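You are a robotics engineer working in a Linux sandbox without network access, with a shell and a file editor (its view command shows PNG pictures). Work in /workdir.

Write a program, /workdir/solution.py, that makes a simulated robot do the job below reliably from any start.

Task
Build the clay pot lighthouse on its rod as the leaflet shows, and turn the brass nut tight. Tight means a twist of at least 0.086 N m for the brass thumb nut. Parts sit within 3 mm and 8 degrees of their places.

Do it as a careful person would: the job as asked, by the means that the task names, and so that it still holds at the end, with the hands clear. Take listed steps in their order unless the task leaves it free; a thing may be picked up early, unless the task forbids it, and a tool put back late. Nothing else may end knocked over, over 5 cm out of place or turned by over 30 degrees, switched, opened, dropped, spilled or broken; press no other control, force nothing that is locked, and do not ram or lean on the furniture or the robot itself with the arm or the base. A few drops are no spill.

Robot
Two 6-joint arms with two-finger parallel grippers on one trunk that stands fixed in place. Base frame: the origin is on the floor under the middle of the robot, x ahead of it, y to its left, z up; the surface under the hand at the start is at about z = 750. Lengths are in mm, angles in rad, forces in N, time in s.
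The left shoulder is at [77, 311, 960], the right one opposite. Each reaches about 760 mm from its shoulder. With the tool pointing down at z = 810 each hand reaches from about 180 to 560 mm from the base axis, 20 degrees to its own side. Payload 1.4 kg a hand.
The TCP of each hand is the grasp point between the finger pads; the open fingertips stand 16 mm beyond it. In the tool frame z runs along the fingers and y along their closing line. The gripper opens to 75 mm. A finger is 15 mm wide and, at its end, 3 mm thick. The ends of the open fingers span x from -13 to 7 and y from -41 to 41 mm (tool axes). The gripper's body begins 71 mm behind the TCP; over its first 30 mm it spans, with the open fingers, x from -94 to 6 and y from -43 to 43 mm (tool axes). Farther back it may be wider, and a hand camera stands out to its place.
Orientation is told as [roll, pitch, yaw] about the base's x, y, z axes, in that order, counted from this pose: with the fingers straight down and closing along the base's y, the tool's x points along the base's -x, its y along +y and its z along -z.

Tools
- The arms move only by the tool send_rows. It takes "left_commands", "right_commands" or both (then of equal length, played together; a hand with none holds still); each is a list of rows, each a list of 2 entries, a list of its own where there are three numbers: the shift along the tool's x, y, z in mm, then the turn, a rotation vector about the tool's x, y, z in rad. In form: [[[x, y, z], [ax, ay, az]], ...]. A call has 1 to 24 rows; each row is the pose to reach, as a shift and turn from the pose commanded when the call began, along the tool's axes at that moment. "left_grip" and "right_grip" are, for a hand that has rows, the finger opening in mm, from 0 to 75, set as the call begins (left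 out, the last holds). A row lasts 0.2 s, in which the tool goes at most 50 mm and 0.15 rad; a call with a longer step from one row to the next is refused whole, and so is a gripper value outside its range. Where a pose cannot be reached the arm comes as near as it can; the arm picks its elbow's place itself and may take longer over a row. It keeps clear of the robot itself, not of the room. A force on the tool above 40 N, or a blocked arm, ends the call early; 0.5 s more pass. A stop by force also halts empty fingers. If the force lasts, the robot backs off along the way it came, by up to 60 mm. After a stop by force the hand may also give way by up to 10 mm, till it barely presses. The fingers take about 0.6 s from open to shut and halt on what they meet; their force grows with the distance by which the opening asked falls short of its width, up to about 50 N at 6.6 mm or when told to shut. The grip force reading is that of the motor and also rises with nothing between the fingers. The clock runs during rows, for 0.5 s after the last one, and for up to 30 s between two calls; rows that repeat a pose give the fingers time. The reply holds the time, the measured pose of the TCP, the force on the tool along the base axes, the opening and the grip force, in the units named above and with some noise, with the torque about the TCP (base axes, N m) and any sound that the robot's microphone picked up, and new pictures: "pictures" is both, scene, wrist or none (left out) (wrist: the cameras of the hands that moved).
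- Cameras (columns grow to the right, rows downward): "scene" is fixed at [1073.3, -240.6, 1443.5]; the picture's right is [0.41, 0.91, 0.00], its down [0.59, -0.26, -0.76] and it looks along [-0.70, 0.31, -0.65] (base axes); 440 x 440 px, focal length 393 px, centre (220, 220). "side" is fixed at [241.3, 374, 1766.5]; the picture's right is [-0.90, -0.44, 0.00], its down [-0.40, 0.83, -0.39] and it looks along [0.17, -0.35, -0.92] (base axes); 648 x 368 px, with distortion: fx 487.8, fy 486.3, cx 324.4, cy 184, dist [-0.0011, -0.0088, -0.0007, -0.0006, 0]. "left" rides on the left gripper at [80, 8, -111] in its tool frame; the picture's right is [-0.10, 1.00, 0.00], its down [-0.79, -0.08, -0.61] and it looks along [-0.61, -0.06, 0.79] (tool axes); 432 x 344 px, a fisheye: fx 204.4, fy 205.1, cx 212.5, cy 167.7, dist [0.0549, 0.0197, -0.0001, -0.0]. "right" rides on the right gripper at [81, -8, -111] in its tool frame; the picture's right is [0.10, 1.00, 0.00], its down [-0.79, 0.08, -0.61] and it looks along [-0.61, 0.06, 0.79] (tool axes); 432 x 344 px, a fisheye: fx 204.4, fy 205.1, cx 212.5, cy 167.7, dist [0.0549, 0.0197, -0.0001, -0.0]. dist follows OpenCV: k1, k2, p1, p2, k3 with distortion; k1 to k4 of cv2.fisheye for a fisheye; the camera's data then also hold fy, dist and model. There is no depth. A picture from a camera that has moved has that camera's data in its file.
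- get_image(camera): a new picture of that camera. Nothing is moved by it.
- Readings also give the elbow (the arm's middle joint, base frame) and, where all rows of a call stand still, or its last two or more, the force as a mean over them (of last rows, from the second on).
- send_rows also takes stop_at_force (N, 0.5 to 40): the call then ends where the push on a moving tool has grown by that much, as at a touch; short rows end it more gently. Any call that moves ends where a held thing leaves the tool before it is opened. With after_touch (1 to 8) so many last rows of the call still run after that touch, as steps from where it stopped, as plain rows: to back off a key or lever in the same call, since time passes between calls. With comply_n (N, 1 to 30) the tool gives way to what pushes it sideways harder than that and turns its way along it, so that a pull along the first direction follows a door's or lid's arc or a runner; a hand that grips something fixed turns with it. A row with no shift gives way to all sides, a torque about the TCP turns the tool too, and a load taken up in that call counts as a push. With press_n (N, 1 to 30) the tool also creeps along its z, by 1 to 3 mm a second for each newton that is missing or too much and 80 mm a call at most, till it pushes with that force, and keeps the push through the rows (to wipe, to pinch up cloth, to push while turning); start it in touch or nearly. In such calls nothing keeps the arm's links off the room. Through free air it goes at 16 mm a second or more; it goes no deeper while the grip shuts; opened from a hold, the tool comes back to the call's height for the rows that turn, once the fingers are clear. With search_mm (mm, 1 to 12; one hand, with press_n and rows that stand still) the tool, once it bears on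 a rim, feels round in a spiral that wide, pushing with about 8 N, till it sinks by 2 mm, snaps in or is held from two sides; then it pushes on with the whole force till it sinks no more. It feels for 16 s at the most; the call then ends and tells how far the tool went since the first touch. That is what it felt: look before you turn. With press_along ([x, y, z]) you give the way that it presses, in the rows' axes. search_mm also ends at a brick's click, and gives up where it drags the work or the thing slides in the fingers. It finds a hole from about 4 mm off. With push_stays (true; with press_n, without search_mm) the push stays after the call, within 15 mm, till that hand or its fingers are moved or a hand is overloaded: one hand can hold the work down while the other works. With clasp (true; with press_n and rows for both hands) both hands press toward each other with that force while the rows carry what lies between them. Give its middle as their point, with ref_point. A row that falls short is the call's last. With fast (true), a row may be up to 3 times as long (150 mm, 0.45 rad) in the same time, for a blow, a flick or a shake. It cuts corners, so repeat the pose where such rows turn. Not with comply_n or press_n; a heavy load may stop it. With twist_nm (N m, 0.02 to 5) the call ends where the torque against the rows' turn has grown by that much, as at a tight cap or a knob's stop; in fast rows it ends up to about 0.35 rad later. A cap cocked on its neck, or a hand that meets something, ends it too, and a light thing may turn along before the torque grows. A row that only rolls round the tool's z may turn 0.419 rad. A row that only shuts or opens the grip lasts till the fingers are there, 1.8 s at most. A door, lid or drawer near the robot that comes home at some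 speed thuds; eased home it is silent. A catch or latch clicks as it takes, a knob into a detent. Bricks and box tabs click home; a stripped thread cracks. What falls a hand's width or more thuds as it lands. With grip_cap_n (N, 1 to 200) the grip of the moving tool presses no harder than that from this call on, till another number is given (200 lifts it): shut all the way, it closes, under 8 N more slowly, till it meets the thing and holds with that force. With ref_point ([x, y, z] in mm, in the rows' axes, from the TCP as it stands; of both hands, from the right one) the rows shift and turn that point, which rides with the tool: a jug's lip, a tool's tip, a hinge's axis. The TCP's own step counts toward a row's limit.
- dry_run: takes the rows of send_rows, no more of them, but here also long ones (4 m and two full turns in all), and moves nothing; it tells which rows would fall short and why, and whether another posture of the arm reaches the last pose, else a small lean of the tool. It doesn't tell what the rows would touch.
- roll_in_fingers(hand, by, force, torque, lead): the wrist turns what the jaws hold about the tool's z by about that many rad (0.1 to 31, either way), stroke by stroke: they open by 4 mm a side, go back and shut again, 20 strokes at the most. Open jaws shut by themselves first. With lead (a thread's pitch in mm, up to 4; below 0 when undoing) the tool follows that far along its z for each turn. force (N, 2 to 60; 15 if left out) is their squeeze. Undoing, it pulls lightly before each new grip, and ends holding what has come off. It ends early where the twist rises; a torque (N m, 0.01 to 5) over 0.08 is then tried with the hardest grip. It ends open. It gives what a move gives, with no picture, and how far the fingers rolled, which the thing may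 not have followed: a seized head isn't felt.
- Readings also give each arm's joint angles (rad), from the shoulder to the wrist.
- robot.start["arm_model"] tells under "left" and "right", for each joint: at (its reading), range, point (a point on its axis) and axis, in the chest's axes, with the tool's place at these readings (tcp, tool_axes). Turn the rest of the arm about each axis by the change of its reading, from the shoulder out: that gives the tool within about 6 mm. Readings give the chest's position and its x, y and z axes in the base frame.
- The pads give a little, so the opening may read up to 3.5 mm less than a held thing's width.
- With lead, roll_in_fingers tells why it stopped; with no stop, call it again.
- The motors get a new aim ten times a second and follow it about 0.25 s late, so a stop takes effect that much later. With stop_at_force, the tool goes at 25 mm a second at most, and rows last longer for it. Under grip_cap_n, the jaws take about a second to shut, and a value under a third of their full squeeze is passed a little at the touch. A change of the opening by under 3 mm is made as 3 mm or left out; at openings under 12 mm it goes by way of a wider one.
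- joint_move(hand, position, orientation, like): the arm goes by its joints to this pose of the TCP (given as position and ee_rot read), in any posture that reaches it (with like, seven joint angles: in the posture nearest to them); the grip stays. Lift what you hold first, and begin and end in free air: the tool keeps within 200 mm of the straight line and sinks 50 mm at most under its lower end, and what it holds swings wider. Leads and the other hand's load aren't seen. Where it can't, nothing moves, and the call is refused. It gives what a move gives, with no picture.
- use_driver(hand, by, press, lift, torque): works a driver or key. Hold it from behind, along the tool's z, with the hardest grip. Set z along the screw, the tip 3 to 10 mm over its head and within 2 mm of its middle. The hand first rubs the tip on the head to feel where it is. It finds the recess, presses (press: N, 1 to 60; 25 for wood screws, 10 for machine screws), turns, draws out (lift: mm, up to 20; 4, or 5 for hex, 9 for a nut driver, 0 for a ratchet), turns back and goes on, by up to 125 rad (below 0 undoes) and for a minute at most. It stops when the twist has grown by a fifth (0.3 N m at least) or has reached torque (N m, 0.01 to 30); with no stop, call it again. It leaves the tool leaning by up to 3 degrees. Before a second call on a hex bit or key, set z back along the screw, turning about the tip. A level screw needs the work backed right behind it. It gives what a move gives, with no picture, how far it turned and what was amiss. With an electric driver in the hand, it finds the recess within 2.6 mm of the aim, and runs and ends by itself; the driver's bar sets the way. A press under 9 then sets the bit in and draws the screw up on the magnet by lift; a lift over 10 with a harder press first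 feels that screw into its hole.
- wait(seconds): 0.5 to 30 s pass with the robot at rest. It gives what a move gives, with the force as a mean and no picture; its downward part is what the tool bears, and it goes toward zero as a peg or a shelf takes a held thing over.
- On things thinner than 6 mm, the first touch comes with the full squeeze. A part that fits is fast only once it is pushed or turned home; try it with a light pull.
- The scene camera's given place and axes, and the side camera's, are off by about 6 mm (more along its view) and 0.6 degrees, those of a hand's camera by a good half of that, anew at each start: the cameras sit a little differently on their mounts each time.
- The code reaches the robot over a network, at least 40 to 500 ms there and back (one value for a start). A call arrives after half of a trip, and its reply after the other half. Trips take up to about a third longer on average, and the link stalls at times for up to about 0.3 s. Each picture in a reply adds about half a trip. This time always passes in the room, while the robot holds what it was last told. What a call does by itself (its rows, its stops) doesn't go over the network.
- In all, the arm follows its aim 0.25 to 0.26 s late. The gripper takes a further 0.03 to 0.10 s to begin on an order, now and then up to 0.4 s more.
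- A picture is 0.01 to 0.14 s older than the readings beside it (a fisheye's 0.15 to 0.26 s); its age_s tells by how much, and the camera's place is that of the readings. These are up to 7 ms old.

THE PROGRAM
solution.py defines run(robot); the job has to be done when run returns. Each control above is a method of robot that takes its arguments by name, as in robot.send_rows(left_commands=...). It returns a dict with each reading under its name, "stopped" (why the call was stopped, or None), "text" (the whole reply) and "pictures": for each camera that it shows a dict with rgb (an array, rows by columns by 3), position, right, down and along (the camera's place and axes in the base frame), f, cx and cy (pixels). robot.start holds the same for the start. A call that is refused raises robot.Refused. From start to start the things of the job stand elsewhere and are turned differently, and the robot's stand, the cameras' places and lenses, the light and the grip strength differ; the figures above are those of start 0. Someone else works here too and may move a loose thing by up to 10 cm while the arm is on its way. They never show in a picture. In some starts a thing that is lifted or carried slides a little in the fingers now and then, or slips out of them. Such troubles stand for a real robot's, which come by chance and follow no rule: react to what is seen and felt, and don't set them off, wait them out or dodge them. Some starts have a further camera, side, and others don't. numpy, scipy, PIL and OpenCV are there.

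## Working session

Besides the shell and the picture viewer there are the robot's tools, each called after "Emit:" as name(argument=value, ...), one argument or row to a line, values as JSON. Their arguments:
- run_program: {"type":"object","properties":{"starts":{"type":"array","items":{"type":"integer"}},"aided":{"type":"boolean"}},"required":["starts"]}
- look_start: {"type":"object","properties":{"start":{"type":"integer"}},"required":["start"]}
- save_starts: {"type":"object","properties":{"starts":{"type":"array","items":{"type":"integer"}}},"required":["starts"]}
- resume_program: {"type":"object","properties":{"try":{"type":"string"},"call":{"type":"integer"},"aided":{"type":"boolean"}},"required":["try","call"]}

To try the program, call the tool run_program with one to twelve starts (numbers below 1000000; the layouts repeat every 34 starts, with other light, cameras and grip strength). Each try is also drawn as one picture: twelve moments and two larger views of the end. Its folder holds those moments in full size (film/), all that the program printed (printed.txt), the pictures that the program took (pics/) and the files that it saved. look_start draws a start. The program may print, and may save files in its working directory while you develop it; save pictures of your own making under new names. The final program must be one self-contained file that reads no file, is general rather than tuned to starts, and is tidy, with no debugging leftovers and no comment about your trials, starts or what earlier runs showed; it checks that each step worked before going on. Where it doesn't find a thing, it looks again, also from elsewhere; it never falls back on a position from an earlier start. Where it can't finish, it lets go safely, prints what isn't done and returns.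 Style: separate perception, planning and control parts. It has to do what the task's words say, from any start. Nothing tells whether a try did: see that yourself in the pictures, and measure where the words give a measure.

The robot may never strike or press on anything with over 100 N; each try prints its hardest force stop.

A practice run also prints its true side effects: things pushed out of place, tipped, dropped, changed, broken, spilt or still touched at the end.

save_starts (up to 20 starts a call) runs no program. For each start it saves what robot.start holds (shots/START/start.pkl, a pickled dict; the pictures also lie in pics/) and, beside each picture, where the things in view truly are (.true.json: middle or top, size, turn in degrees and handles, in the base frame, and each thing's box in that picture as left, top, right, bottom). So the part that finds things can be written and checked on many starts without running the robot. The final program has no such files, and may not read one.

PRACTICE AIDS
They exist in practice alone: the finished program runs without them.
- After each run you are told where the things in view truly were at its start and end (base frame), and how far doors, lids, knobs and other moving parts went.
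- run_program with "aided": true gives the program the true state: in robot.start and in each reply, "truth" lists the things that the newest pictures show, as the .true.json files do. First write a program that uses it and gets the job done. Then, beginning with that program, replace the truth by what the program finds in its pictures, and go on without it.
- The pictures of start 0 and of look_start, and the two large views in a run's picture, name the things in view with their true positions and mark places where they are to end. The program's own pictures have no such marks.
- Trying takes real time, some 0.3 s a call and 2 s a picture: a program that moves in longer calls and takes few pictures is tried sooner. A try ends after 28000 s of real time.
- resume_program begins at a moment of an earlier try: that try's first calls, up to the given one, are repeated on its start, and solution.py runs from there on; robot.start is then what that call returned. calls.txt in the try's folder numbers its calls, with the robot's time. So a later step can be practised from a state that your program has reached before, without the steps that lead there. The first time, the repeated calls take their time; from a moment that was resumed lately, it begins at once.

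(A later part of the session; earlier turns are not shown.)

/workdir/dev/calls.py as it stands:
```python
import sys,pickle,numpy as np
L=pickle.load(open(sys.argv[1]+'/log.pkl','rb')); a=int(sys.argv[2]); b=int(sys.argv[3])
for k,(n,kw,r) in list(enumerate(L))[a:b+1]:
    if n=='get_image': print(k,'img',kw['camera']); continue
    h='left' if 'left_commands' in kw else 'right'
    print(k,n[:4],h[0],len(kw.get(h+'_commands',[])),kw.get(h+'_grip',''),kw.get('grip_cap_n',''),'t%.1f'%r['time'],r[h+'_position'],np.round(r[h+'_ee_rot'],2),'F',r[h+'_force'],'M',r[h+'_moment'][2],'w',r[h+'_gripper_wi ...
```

```bash
cd /workdir; grep -n "" runs/035_start114/trace.txt | sed -n 1,110p | cut -c1-170
```

```text
1:29/34 learn left [np.float64(4.18), np.float64(4.18), np.float64(4.18), np.float64(4.17), np.float64(4.17)]
2:29/34 learn right [np.float64(3.83), np.float64(3.82), np.float64(3.81), np.float64(3.82), np.float64(3.82)]
3:29/34 offers [('base', [np.float64(1.15)])]
4:29/34 offers [('large pot', [np.float64(0.54), np.float64(0.88), np.float64(0.34), np.float64(0.16)]), ('long spac', [np.float64(1.0)]), ('medium po', [np.float64(1.16)
5:29/34 grasp large pot left lean 60 cost 0.7 open 75 relay False at [339. 395. 801.] z [ 0.4  0.7 -0.5]
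6:32/54 confirm large pot merit 0.90 near 0.90 axis [0.01 0.01 1.  ] was [0.01 0.   1.  ] off [ 0.  -0.1  0.2]
7:34/58 at grasp [ 1.   1.6 -3.5] True
8:37/62 width 53.2 error [ 0.4 -0.8  0.6]
9:44/78 over rod [ 0.8 -1.1  6.1] hold [-1.35 -0.12  0.98 -0.03  0.   -0.  ] [['large', 'mediu', 'raile'], ['base', 'brass', 'lante', 'lante', 'large', 'long ', 'raile', 
10:50/83 align [ 0.3 -0.2  1.6] sd [0.7  0.46 0.41] [[True, False], [True, True]] tilt [-0.2 -0.7]
11:51/85 past 13.8 [0.7, -0.3, -0.8]
12:53/85 seen past [-0.1 -1.1 14.2]
13:54/89 lowered [ 0.6  0.4 -1.5] short 1.5 [0.0, 0.6, 1.3]
14:58/91 seat [-0.3  0.6  0.2] [-0.2 -0.1] [[True, True], [True, True]] base [333.9  -6.3]
15:58/91 grasp long spacer right lean 56 cost 0.9 open 46 relay False at [269. 363. 792.] z [ 0.2  0.8 -0.6]
16:62/99 confirm long spacer merit 1.11 near 1.18 axis [ 0. -0.  1.] was [ 0. -0.  1.] off [ 0.4  0.4 -0.1]
17:64/102 at grasp [ 2.   0.7 -5.9] True
18:68/107 width 18.2 error [0.2 1.5 3.9]
19:74/116 over rod [ 2.9 -0.9 -4.6] hold [-1.47  0.13 -3.77  0.02 -0.02 -0.  ] [['base', 'long ', 'small'], ['base', 'lante', 'lante', 'long ', 'mediu', 'raile', 'short']
20:79/120 align [0.5 0.6 0.1] sd [0.54 0.48 0.47] [[True, True], [True, True]] tilt [0.2 0.6]
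21:81/123 past 13.3 [0.1, 0.0, 1.4]
22:83/123 seen past [ 0.2  0.5 12.5]
23:84/126 lowered [-22.5 -24.5 -47.9] short 1.5 [-1.9, -2.0, 7.2]
24:88/129 seat [0.1 0.3 0.4] [0.4 0.1] [[True, False], [False, False]] base [334.6  -2.5]
25:88/129 grasp medium pot left lean 56 cost 0.9 open 71 relay False at [ 230. -188.  796.] z [-0.1 -0.8 -0.6]
26:92/136 confirm medium pot merit 1.18 near 1.18 axis [-0. -0.  1.] was [0. 0. 1.] off [-0.2 -0.1 -0.2]
27:94/138 at grasp [-0.9 -1.3 -6.4] True
28:96/142 width 42.0 error [-0.9  3.1 -3.4]
29:102/151 over rod [13.   5.5  5.2] hold [ 1.43  0.49  2.21  0.01 -0.02 -0.  ] [['lante', 'mediu', 'raile'], ['base', 'brass', 'lante', 'lante', 'mediu', 'short', 'small
30:107/155 align [ 0.6 -1.7  0.7] sd [0.66 0.64 0.42] [[True, False], [True, True]] tilt [ 0.4 -0.6]
31:114/160 align [ 0.7 -0.7  1.4] sd [0.59 0.57 0.39] [[True, False], [True, True]] tilt [ 0.4 -0.9]
32:116/163 past -1.0 [-1.3, 1.0, 3.2]
33:124/168 align [ 1.7 -1.2  0.5] sd [0.74 0.72 0.4 ] [[True, False], [True, True]] tilt [-0.  -0.6]
34:127/170 align [ 1.6 -1.2 -0. ] sd [0.63 0.62 0.38] [[True, False], [True, True]] tilt [-0.2 -0.3]
35:135/175 align [ 0.6  0.2 -0.6] sd [0.59 0.57 0.38] [[True, False], [True, True]] tilt [-0.7  0.1]
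36:139/180 past -1.5 [-0.6, 0.9, 4.0]
37:148/186 align [ 1.3 -1.   0.2] sd [0.71 0.71 0.4 ] [[True, False], [True, True]] tilt [ 0.3 -0.7]
38:151/188 align [ 1.1 -0.7  1.2] sd [0.61 0.6  0.37] [[True, False], [True, True]] tilt [ 0.5 -0.8]
39:156/193 past -1.1 [-0.9, 1.3, 3.5]
40:162/197 align [ 1.  -0.8 -0.7] sd [0.72 0.71 0.4 ] [[True, False], [True, True]] tilt [ 0.2 -0.4]
41:169/204 past -2.3 [-0.4, 1.9, 3.1]
42:175/208 align [ 2.   0.3 -0.4] sd [0.73 0.73 0.4 ] [[True, False], [True, True]] tilt [ 0.2 -0.4]
43:178/210 align [ 1.  -0.2 -0.6] sd [0.63 0.62 0.38] [[True, False], [True, True]] tilt [ 0.1 -0.3]
44:184/216 past -1.0 [-0.1, 1.0, 2.0]
45:190/220 align [ 0.6 -1.8 -2. ] sd [0.73 0.72 0.4 ] [[True, False], [True, True]] tilt [-0.  -0.7]
46:198/225 align [ 0.3  0.2 -0.2] sd [0.63 0.62 0.38] [[True, False], [True, True]] tilt [-0.3 -0.9]
47:199/228 past -1.7 [-0.8, 2.0, 3.9]
48:200/229 TROUBLE the rod does not find the hole of the medium pot
49:205/237 set down medium pot [[   0.     0.     1. ]
50: [ 368.1 -160.3  759. ]] [ 0.96 -1.05  1.82 -0.    0.    0.  ]
51:208/241 grasp medium pot left lean 56 cost 0.8 open 71 relay False at [ 367. -157.  795.] z [ 0.6 -0.6 -0.6]
52:211/243 confirm medium pot merit 1.23 near 1.26 axis [ 0. -0.  1.] was [ 0. -0.  1.] off [-0.2  0.3  0.2]
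53:213/245 at grasp [ 0.7  1.3 -5.8] True
54:217/251 width 44.8 error [ 0.3 -0.1  0.5]
55:223/259 over rod [ 1.9 -0.5  2.1] hold [-1.56 -0.05 -0.81 -0.01  0.   -0.  ] [['lante', 'mediu', 'raile'], ['base', 'brass', 'lante', 'lante', 'mediu', 'short', 'small
56:228/263 align [ 1.4 -0.7  1. ] sd [0.61 0.59 0.4 ] [[True, False], [True, True]] tilt [ 0.6 -0.5]
57:235/271 past -0.8 [0.2, 0.5, 2.6]
58:241/275 align [ 0.9 -1.4 -0.6] sd [0.69 0.68 0.39] [[True, False], [True, True]] tilt [ 1.  -0.8]
59:244/276 align [ 1.6 -0.9 -0.6] sd [0.59 0.58 0.37] [[True, False], [True, True]] tilt [ 0.9 -0.7]
60:247/278 align [ 1.  -1.2 -0.6] sd [0.54 0.53 0.36] [[True, False], [True, True]] tilt [ 0.8 -0.6]
61:254/285 past -1.0 [-1.3, 1.4, 2.0]
62:264/292 align [ 1.7 -0.8  0.1] sd [0.68 0.67 0.38] [[True, False], [True, True]] tilt [ 0.  -0.2]
63:269/295 align [ 0.8 -0.1  1. ] sd [0.58 0.57 0.36] [[True, False], [True, True]] tilt [ 0.1 -0.3]
64:276/302 past -0.9 [-1.2, 0.3, 3.5]
65:283/307 align [ 0.8 -0.8 -0.9] sd [0.68 0.67 0.38] [[True, False], [True, True]] tilt [ 0.  -0.4]
66:285/310 past -1.4 [-1.4, 0.6, 3.4]
67:292/315 align [ 1.8 -0.6  0.4] sd [0.69 0.67 0.39] [[True, False], [True, True]] tilt [ 0.7 -0.8]
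68:299/319 align [ 0.9 -0.2 -0.7] sd [0.59 0.58 0.38] [[True, False], [True, True]] tilt [ 0.7 -0.8]
69:301/322 past -0.9 [-0.1, -0.4, 3.3]
70:308/327 align [ 0.9 -1.  -0.8] sd [0.68 0.67 0.38] [[True, False], [True, True]] tilt [ 0.2 -0.4]
71:310/330 past -1.0 [-0.9, 0.4, 3.3]
72:311/331 TROUBLE the rod does not find the hole of the medium pot
73:316/339 set down medium pot [[   0.     0.     1. ]
74: [ 368.3 -160.5  759. ]] [ 0.28 -0.24  0.05 -0.01 -0.    0.  ]
75:325/349 grasp medium pot left lean 56 cost 0.8 open 71 relay False at [ 366. -160.  795.] z [ 0.6 -0.6 -0.6]
76:328/350 confirm medium pot merit 1.21 near 1.23 axis [ 0. -0.  1.] was [ 0. -0.  1.] off [-0.3  0.3  0.2]
77:330/352 at grasp [ 2.6  0.6 -5.2] True
78:335/359 width 44.4 error [-0.2  0.1  0.8]
79:341/367 over rod [1.6 0.2 1. ] hold [-1.63  0.07 -1.35  0.    0.    0.  ] [['lante', 'mediu', 'raile'], ['base', 'brass', 'lante', 'lante', 'mediu', 'short', 'small']]
80:346/371 align [ 1.2 -1.   1.9] sd [0.6  0.59 0.4 ] [[True, False], [True, True]] tilt [ 0.7 -0.7]
81:348/374 past -0.5 [-0.5, -0.6, 3.1]
82:358/382 align [ 0.8 -0.2 -2.8] sd [0.7  0.69 0.39] [[True, False], [True, True]] tilt [-0.1 -0.2]
83:361/385 past -1.1 [0.4, 0.8, 2.7]
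84:367/389 align [ 1.7 -0.3 -0.6] sd [0.71 0.7  0.39] [[True, False], [True, True]] tilt [ 0.5 -0.7]
85:371/392 align [ 1.  -0.  -1.5] sd [0.59 0.59 0.37] [[True, False], [True, True]] tilt [ 0.2 -0.6]
86:377/398 past -0.6 [-0.9, 1.3, 2.3]
87:383/402 align [ 2.4  0.2 -0.7] sd [0.7  0.69 0.38] [[True, False], [True, True]] tilt [ 0.4 -0.4]
88:388/405 align [ 1.1 -0.  -1.1] sd [0.59 0.58 0.37] [[True, False], [True, True]] tilt [ 0.4 -0.4]
89:391/409 past -0.9 [-0.4, 0.5, 2.7]
90:396/412 align [ 4.2  2.  -1.1] sd [0.68 0.67 0.38] [[True, False], [True, True]] tilt [ 0.3 -0.6]
91:400/414 align [ 1.4  0.2 -1.6] sd [0.58 0.57 0.36] [[True, False], [True, True]] tilt [ 0.5 -0.4]
92:406/421 past 0.5 [-1.9, 1.3, 3.2]
93:412/425 align [ 1.1 -0.2 -1.1] sd [0.68 0.66 0.38] [[True, False], [True, True]] tilt [ 0.1 -0.4]
94:414/428 past 13.5 [0.9, -0.6, -0.6]
95:416/428 seen past [ 0.6  0.9 13.7]
96:417/431 lowered [-2.   0.7 -2. ] short 1.5 [0.6, -0.3, 0.3]
97:421/433 seat [-0.   0.   0.7] [-0.4 -0.1] [[True, True], [True, True]] base [354.1  14.1]
98:421/433 grasp short spacer left lean 48 cost 4.5 open 46 relay False at [200. -13. 784.] z [-0.6 -0.5 -0.7]
99:424/439 confirm short spacer merit 0.88 near 0.87 axis [ 0. -0.  1.] was [0.01 0.   1.  ] off [-1.1 -0.5 -0.5]
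100:426/441 at grasp [ 0.5 -1.4 -4.6] True
101:428/445 width 18.2 error [ 1.  -0.3  0. ]
102:431/451 TROUBLE there is no clear way for the left arm
103:435/458 set down short spacer [[   0.     0.     1. ]
104: [ 368.6 -160.6  759. ]] [ 0.17  0.68 -0.85 -0.04 -0.01 -0.  ]
105:438/462 grasp short spacer left lean 44 cost 0.0 open 46 relay False at [ 368. -160.  784.] z [ 0.4 -0.6 -0.7]
106:441/464 confirm short spacer merit 1.14 near 1.20 axis [-0. -0.  1.] was [-0.  0.  1.] off [ 0.6 -1.  -0.3]
107:443/466 at grasp [-0.2 -0.1 -5. ] True
108:447/472 width 18.2 error [1.  0.2 1.6]
109:450/476 TROUBLE the left arm stopped: stopped in row 5 (left hand): the held thing left the tool; the commanded pose is now the measured one
110:457/480 offers [('short spa', [np.float64(0.01), np.float64(1.01)])]
```

```bash
cd /workdir; python3 dev/calls.py runs/035_start114 82 90 | cut -c1-260; cat dev/show.py; python3 dev/show.py runs/035_start114 87 88 106 107 113 114
```

```text
82 img right
83 img left
84 send r 12   t126.3 [348.2, 17.9, 921.0] [ 0.28 -1.18  0.38] F [-1.9, -2.0, 7.2] M 0.01 w 17.8 53.1  
85 send r 1 46  t127.4 [334.9, 2.5, 883.0] [ 0.17 -1.06  0.48] F [-0.1, 0.7, 0.7] M -0.03 w 45.8 0.2  
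86 send r 4   t128.9 [286.2, -35.9, 898.1] [ 0.17 -1.05  0.48] F [1.4, 0.7, 0.3] M -0.02 w 45.8 0.0  
87 img right
88 img left
89 send r 13   t133.3 [366.2, -386.4, 1061.9] [-0.01 -0.55  0.14] F [-0.3, 0.8, -0.4] M -0.02 w 45.8 0.0  
90 send l 11 71  t136.2 [240.6, -177.1, 849.2] [ 0.03 -0.99 -1.72] F [0.4, -0.4, 0.5] M -0.02 w 70.7 0.1  
exec(open('/workdir/dev/lib.py').read())
d=sys.argv[1]; calls=list(map(int,sys.argv[2:])); ims=[]
for call,seen,per,v in snaps(d,lambda c,s,_:c in calls):
    im=draw(per,v,z=2); cv2.putText(im,str(call),(10,30),0,1,(255,255,0),2); ims.append(im)
montage(ims,min(3,len(ims)),size=(648,516))
```

View /workdir/v.png

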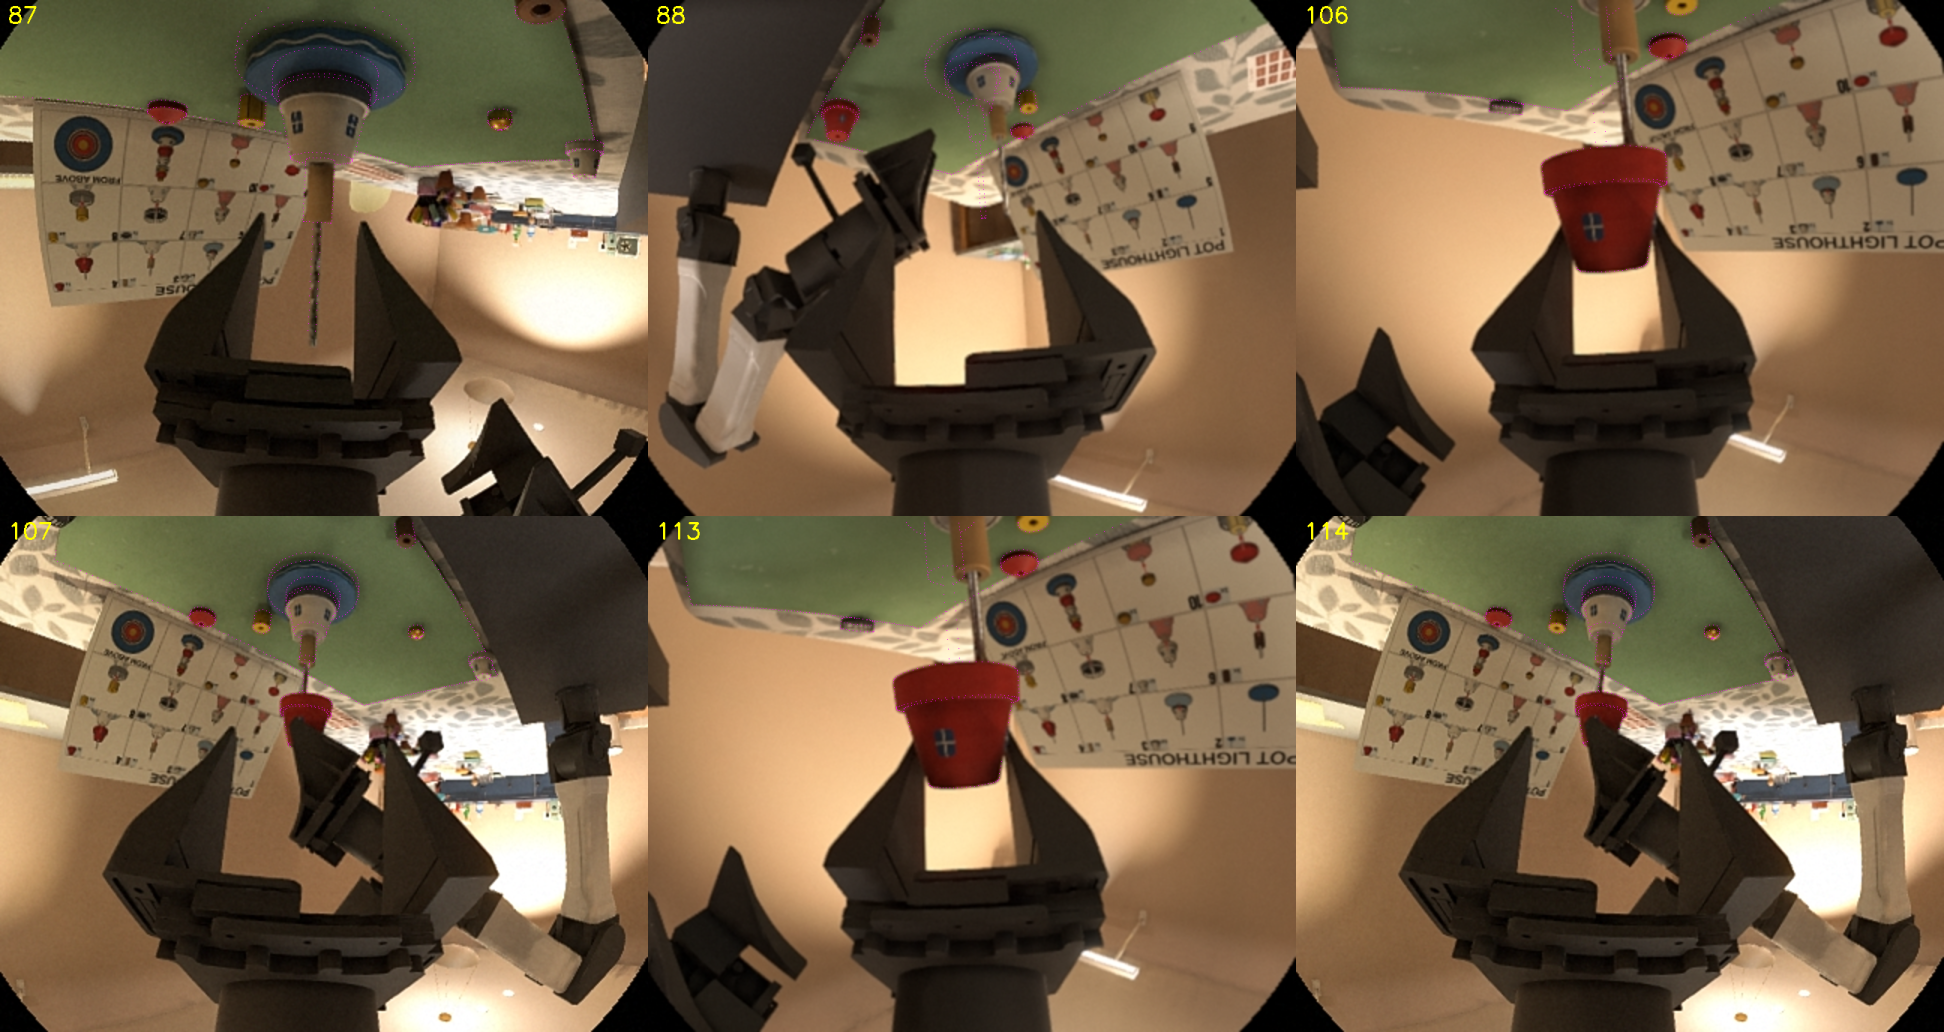

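```bash
cd /workdir; cat src/5_perceive.py
```

```text
DEBUG = []
LOG = lambda *a: None
LEAST_MERIT, SURE_MERIT = 0.45, 0.75
STILL = np.zeros((1, 6))


class Perception:
    """Finds the things in pictures and keeps the world up to date."""

    def __init__(self, start):
        self.world = World(start)
        self.board_colours = {}     # as each camera last showed it
        self.misses = dict.fromkeys(SHAPES, 0)      # pictures in a row that should have shown a body
        self.tumbled = set()

    def view(self, camera, picture):
        return View(camera, picture, self.world, self.board_colours)

    def blockers(self, but=None):
        world = self.world
        return [(shape, world.pose(name)) for name, shape in world.shape.items()
                if name != but and isinstance(shape, Solid)]

    def find_board(self, views):
        """Lay the board's outline over the green that the pictures show at its height."""
        cell = 8.0
        grid = np.stack(np.meshgrid(np.arange(0, 1000, cell), np.arange(-800, 800, cell), [BOARD_TOP]), -1)[:, :, 0]
        green = np.any([view.sample(view.on_board.astype(np.float32), view.project(grid)) > 0.5 for view in views], 0)
        points, best = grid[green], (0, None)
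        for heading in np.arange(-90, 90, 1.5) * DEG:
            local = place(turn(Z, -heading), points)[:, :2]
            edges = np.arange(-1300, 1300, cell)
            counts = np.histogram2d(*local.T, (edges, edges))[0]
            covered = cv2.boxFilter(counts, -1, tuple(int(2 * half / cell) | 1 for half in BOARD_HALF[::-1]),
                                    normalize=False, borderType=cv2.BORDER_CONSTANT)
            if covered.max() > best[0]:
                centre = edges[0] + cell * (np.argwhere(covered > 0.995 * covered.max()).mean(0) + 0.5)
                best = covered.max(), turn(Z, heading) @ shift(*centre, BOARD_TOP)
        if best[0] * cell ** 2 < np.prod(BOARD_HALF):
            return False
        self.world.put("board", best[1], spread((25, 25, 0), (0, 0, 3)), shape=BOARD)
        return True

    def _fit(self, view, name, windows, first_guess=np.zeros(6), least_fit=0.3, outline=None):
        """Fit a body's edges to the picture, and take the result in if enough of them are there."""
        world, shape, blockers = self.world, self.world.shape[name], self.blockers(name)

        def measure(pose, eye, window):
            edges = outline or view.outline(shape, pose, blockers, eye)
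            if len(edges[0]) < 8:
                return np.zeros((6, 6)), np.zeros(6), 0.0
            return view.measure(shape, edges, pose, eye, window)

        fit, state, cov = world.update(name, view.camera, first_guess, measure, windows)
        if fit >= least_fit:
            world.state, world.cov = state, cov
            view.pose = world.pose(view.camera)
        return fit

    def fit_fingers(self, hand, pictures):
        """Learn where a hand's camera sits from its open fingers, which stay sharp in the mean picture."""
        view = self.view(hand, {**pictures[-1], "rgb": np.mean([picture["rgb"] for picture in pictures], 0)})
        return self._fit(view, hand + " fingers", (12, 9, 7, 5, 3, 2, 2), least_fit=0.6,
                         outline=OPEN_FINGERS.outline(None, 3.0))

    def revisit(self, view):
        """Put the world back to the readings at which the picture was taken."""
        if view.hand:
            self.world.set_reading(view.hand, view.readings[view.hand])
        view.pose = self.world.pose(view.camera)

    def fit_board(self, view):
        world = self.world
        pose = world.pose("board")
        outline = view.outline(BOARD, pose)
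        if len(outline[0]) < 20:
            return 0.0
        change = view.edge_lines(outline, pose)[1]
        doubt = np.sqrt(np.einsum("nij,jk,nik->n", change, world.doubt("board", view.camera), change).max())
        windows = [w for w in (48, 32, 22, 15, 10, 7, 5, 3) if w < 2.5 * doubt] + [3, 2, 2]
        return self._fit(view, "board", windows, least_fit=0.4)

    def fit_body(self, view, name):
        """Look for a body near where it is expected; None if the picture cannot show it."""
        world, shape = self.world, self.world.shape[name]
        pose, doubt = world.pose(name), world.doubt(name, view.camera)
        pixel, change = view.linearise(place(pose, shape.middle), pose)
        if not np.all(np.abs(pixel[0] - np.array(view.free.shape[::-1]) / 2) < view.free.shape[::-1]):
            return None
        scatter = change[0] @ doubt @ change[0].T
        deviations, axes = np.linalg.eigh(scatter + 0.1 * np.eye(2))
        counts = np.clip(np.ceil(3.5 * np.sqrt(deviations)), 1, 24).astype(int)
        steps = np.array(list(itertools.product(*(np.linspace(-3.5, 3.5, 2 * n + 1) for n in counts))))
        nudges = (steps * np.sqrt(deviations)) @ axes.T @ np.linalg.solve(scatter + 0.1 * np.eye(2), change[0] @ doubt)
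        (edges, own, around), share, count = view.rate(shape, COLOURS[name], pose, nudges, self.blockers(name))
        large = count >= 30      # then the edges alone can tell, whatever shade does to the colours
        if share < 0.2 and not large:
            return None
        best = np.argmax(edges + 0.5 * (own - around) - 0.01 * np.sum(steps ** 2, 1))
        swing = np.sqrt(np.trace(doubt[3:, 3:])) * shape.extent / view.pixel_size(shape, pose)
        windows = [w for w in (8, 6, 4) if w < 2 * swing] + [3, 2, 2]
        least = 0.4 if own[best] > 0.3 else 0.58
        found = (large or own[best] > 0.3) and self._fit(view, name, windows, nudges[best], least) >= least
        if DEBUG: DEBUG.append((name, view.camera, share, edges[best], own[best], around[best], found))
        return found if found or share > 0.7 else None

    def track(self, view, first=()):
        """Take in all that a picture shows; gives the names of the bodies seen."""
        world, seen = self.world, set()
        self.fit_board(view)
        bodies = [name for name in COLOURS if name in world.shape and (world.parent[name] != BASE or name in first)]
        for name in sorted(bodies, key=lambda name: name not in first):
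            found = self.fit_body(view, name)
            if found is not None:
                self.misses[name] = 0 if found else self.misses[name] + 1
            if found:
                seen.add(name)
        return seen

    def ground(self, point):
        """The height of the top under a point, and the way out over the board's nearest edge."""
        board = self.world.pose("board")
        local = place(inverse(board), point)[0, :2]
        beyond = np.abs(local) - BOARD_HALF
        side = beyond.argmax()
        return TABLE_TOP if beyond[side] > 0 else BOARD_TOP, abs(beyond[side]), np.sign(local[side]) * board[:3, side]

    def spots(self, name, shape, views, count):
        """Places on and round the board where the views agree on a patch of the body's colour."""
        cell, reach, board = 3.0, BOARD_HALF + 130, self.world.pose("board")
        flat = np.dstack(np.meshgrid(np.arange(-reach[0], reach[0], cell), np.arange(-reach[1], reach[1], cell)))
        off_board = np.clip(np.max(np.abs(flat) - BOARD_HALF, -1) / shape.radius, 0, 1)
        heights = min(shape.height / 2 - 2, shape.radius) - (BOARD_TOP - TABLE_TOP) * off_board
        grid = place(board, np.dstack([flat, heights]))
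        votes, weights = np.zeros(grid.shape[:2]), np.zeros(grid.shape[:2])
        for view in views:
            eye = view.pose[:3, 3]
            pixels, distance = view.project(grid), length(grid - eye)
            weight = (view.sample(view.free, pixels, cv2.INTER_NEAREST) > distance) * view.picture["f"] / distance
            vote = view.sample(view.likeness(COLOURS[name][:1]), pixels)
            # A colour that is common beside the board tells little there.
            behind = eye + (grid - eye) * (eye[2] - BOARD_TOP) / (eye[2] - grid[..., 2:])
            beside = np.any(np.abs(place(inverse(board), behind)[..., :2]) > BOARD_HALF - 2, -1)
            if np.any(beside & (weight > 0)):
                vote[beside] *= (1 - vote[beside & (weight > 0)].mean()) ** 2
            votes, weights = votes + weight * vote, weights + weight
        votes /= weights + 0.15
        inner, outer = (cv2.GaussianBlur(votes, (0, 0), k * shape.radius / cell) for k in (0.4, 1.3))
        patch, spots = (inner - 0.9 * outer) * (grid[..., 0] > PLATFORM_FRONT + 5), []
        for other in self.world.shape.keys() & COLOURS.keys() - {name}:
            if self.world.parent[other] is None:
                patch[SHAPES[other].distance(place(inverse(self.world.pose(other)), grid)) < 3] = 0
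        for _ in range(count):
            best = np.unravel_index(patch.argmax(), patch.shape)
            if patch[best] < 0.06:
                break
            spots.append(grid[best])
            patch[length(grid - grid[best]) < shape.radius + 12] = 0
        return spots

    def attitudes(self, name, shape, spot):
        """Poses in which a body could rest at a spot, each with its freedom and how unusual it is."""
        top, to_edge, outward = self.ground(spot)
        at_edge = to_edge < 1.3 * shape.extent and name != BASE
        reversible = name in REVERSIBLE
        leans = [lean for lean in shape.resting_leans() if name != BASE and 0 < lean < (2 if reversible else 4)]
        options = [(0.0, 0.0, top, 0.0)]
        rare = 0.04 if top < BOARD_TOP or name in self.tumbled else 0.15
        for lean in leans:
            headings = np.arange(0, 180 if reversible else 360, 22.5) if lean < 3.1 else [0]
            overturned = (lean > 2.1) * (0.12 if name in self.tumbled else 0.25)
            options += [(lean, heading * DEG, top, rare + overturned) for heading in headings]
        if at_edge:
            heading = np.arctan2(outward[1], outward[0])
            options.append((0.0, 0.0, BOARD_TOP + TABLE_TOP - top, 0.02))
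            options += [(lean * DEG, heading, TABLE_TOP, 0.03) for lean in (13, 22, 33, 45, 65)]
        for lean, heading, top, unusual in options:
            axis = turn(Z, heading)[:3, :3] @ (np.sin(lean), 0, np.cos(lean))
            pose = pose_along(axis, (*spot[:2], top + shape.depth(lean))) @ shift(*-shape.middle)
            lying = 0.1 < lean < 3.1
            if at_edge and lean > 0:
                freedom = spread(4, (9, 9, 9))
            else:
                freedom = spread((5, 5, 3 if lying else 0.4), (1, 1, 12) if lying else 0.2)
            yield pose, freedom, unusual

    def _merit(self, name, shape, pose, views, blockers, nudges=None):
        """How well a pose, or each nudge of it, explains the views, of which some may be blocked."""
        merits, weights = [], []
        for view in views:
            (edges, own, around), share, count = view.rate(shape, COLOURS[name], pose, STILL if nudges is None else nudges, blockers)
            if nudges is None and share > 0:
                edges = (edges + view.measure(shape, view.outline(shape, pose, blockers), pose, view.pose, 2)[2]) / 2
            merits.append(edges * np.minimum(own / 0.6 + np.clip(count / 100 - 0.3, 0, 0.8), 1) + 0.5 * (own - around))
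            weights.append(share / view.pixel_size(shape, pose) * (0.4 + max(merits[-1].max(), 0)))
        return np.dot(weights, merits) / (sum(weights) + 0.02)

    def _settle_pose(self, shape, guess, freedom, views, blockers):
        """Fit one pose to the edges of several views whose cameras are known."""
        pose, prior = guess, np.diag(1 / np.square(freedom + 1e-6))
        for window in (4, 3, 2, 2):
            information, pull = prior.copy(), -prior @ difference(pose, guess)
            for view in views:
                outline = view.outline(shape, pose, blockers)
                if len(outline[0]) >= 8:
                    more, harder, _ = view.measure(shape, outline, pose, view.pose, window, play=0.6)
                    information, pull = information + more, pull + harder
            pose = nudged(pose, np.linalg.solve(information, pull))
        return pose

    def _sunk(self, shape, pose):
        """How deep a body at this pose would reach into the board or the table."""
        rims = place(pose, shape.rims)
        in_board = -BOARD_SLAB.distance(place(inverse(self.world.pose("board")), rims))
        return np.maximum(in_board, TABLE_TOP - rims[:, 2]).max()

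    def examine(self, name, attitudes, views):
        """The merit, pose and freedom of the best of these ways for a body to be; the first is the usual one."""
        shape, blockers, usual = SHAPES[name], self.blockers(name), attitudes[0][0]
        worth = [view.skin(shape, usual, blockers)[1] / view.pixel_size(shape, usual) for view in views]
        views = [views[k] for k in np.argsort(worth)[::-1][:6] if worth[k] > 0]
        if not views:
            return 0.0, usual, RESTING_SPREAD
        steps = np.arange(-1, 1.001, 1 / round(2 + 0.3 * shape.radius)) * (5 + 0.7 * shape.radius)
        nudges = np.array([(x, y, 0, 0, 0, 0) for x in steps for y in steps])
        tried = []
        for pose, freedom, unusual in attitudes:
            merits = self._merit(name, shape, pose, views, blockers, nudges)
            tried.append((merits.max() - unusual, nudged(pose, nudges[merits.argmax()]), freedom, unusual))
            if tried[0][0] > 1.1 or len(tried) > 1 and max(entry[0] for entry in tried) < 0.15:
                break
        results = []
        for _, guess, freedom, unusual in sorted(tried[1:], key=lambda entry: -entry[0])[:3] + tried[:1]:
            pose = self._settle_pose(shape, guess, freedom, views, blockers)
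            unusual += 0.04 * max(self._sunk(shape, pose) - 2.5, 0)
            results.append((self._merit(name, shape, pose, views, blockers)[0] - unusual, pose, freedom))
        return max(results, key=lambda entry: entry[0])

    def _offers(self, name, views):
        """The merit, pose and freedom of each place at which a body might be."""
        part = self.world.due()
        if part and part.name == name and name in self.tumbled:
            base = self.world.pose(BASE)
            yield self.examine(name, [(base @ shift(z=part.seat), spread((1.5, 1.5, 3), 2), 0.05)], views)
            if part.bore or part is NUT:       # these may rest on the rod's tip
                yield self.examine(name, [(base @ shift(z=ROD_TOP - part.bore), spread(5, 10), 0.1)], views)
        for spot in self.spots(name, SHAPES[name], views, 6):
            offer = self.examine(name, list(self.attitudes(name, SHAPES[name], spot)), views)
            yield offer
            if offer[0] > 1.0:
                return

    def search(self, names, views, least=LEAST_MERIT):
        """Find bodies on or near the board; a known one moves only to a sure place. Gives the names found."""
        world, found = self.world, set()
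        known = {name: world.shape.pop(name) for name in names if name in world.shape}
        offers = [(name, *offer) for name in names for offer in self._offers(name, views)]
        if DEBUG: DEBUG.append(offers)
        LOG("offers", [(name[:9], [round(offer[1], 2) for offer in offers if offer[0] == name]) for name in names])
        for name, merit, pose, freedom in sorted(offers, key=lambda offer: -offer[1]):
            middle = place(pose, SHAPES[name].middle)
            taken = any(SHAPES[other].distance(place(inverse(world.pose(other)), middle)) < 4 for other in found)
            if name not in found and not taken and merit > (SURE_MERIT if name in known else least):
                self._accept(name, pose, freedom)
                found.add(name)
        world.shape.update(known)
        self.misses.update(dict.fromkeys(names, 0))
        return found

    def _accept(self, name, pose, freedom):
        part, parent = self.world.due(), None
        if part and part.name == name:
            miss = (inverse(self.world.pose(BASE)) @ pose)[:3, 3] - (0, 0, part.seat + 2)
            parent = BASE if length(miss) < 7 else None
        self.world.put(name, pose, np.minimum(freedom, spread(2.5, 6)), parent, STAND if name == BASE else SHAPES[name])
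        self.misses[name] = 0

    def lose(self, name):
        """Note that a part is not where it was thought to be, and may have fallen over."""
        self.world.forget(name)
        self.tumbled.add(name)

    def astray(self):
        """The loose bodies that are missing, or that the pictures keep failing to show."""
        return [name for name in SHAPES
                if name not in self.world.shape or self.world.parent[name] is None and self.misses[name] >= 3]

    def confirm(self, name, near_view, other_views):
        """Check from near by that a part is there, and how it stands or lies."""
        world, shape = self.world, SHAPES[name]
        pose = world.pose(name)
        middle = place(pose, shape.middle)[0]
        attitudes = list(self.attitudes(name, shape, middle))
        if pose[2, 2] < 0.99 or middle[2] > BOARD_TOP + 60:
            attitudes.insert(1, (pose, spread(3, 6), 0.05))
        merit, best, freedom = self.examine(name, attitudes, [near_view] + other_views)
        blockers = self.blockers(name)
        in_sight = near_view.skin(shape, best, blockers)[1] > 0.4
        near_merit = self._merit(name, shape, best, [near_view], blockers)[0] if in_sight else merit
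        LOG(f"confirm {name} merit {merit:.2f} near {near_merit:.2f} axis {best[:3, 2].round(2)} was {pose[:3, 2].round(2)} off {(place(best, shape.middle)[0] - middle).round(1)}")
        if near_merit < LEAST_MERIT:
            return False
        same_way = best[:3, 2] @ pose[:3, 2]
        if (abs(same_way) if name in REVERSIBLE else same_way) < np.cos(7 * DEG) or self.misses[name] or length(place(best, shape.middle)[0] - middle) > 5:
            self._accept(name, best, freedom)
            self.fit_body(near_view, name)
        return True

    def learn_arm(self, views):
        """Learn an arm's errors from the board; one view alone can mislead, so each has a turn at being the first."""
        world, outcomes = self.world, []
        hand, now, state, cov = views[0].hand, dict(world.reading), world.state, world.cov
        for first in range(len(views)):
            world.state, world.cov, world.reading, total = state.copy(), cov.copy(), dict(now), 0.0
            for view in views[first:] + views[:first]:
                self.revisit(view)
                total += self.fit_board(view)
            world.set_reading(hand, now[hand])
            outcomes.append((total, world.state, world.cov))
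        LOG("learn", hand, [round(outcome[0], 2) for outcome in outcomes])
        _, world.state, world.cov = max(outcomes, key=lambda outcome: outcome[0])

    def calibrate(self, views):
        """Take in the board and the bodies of earlier pictures."""
        now = dict(self.world.reading)
        self.world.cov *= 2      # the same pictures may have been taken in before
        for view in views:
            self.revisit(view)
            self.track(view)
        for hand in HANDS:
            self.world.set_reading(hand, now[hand])
```

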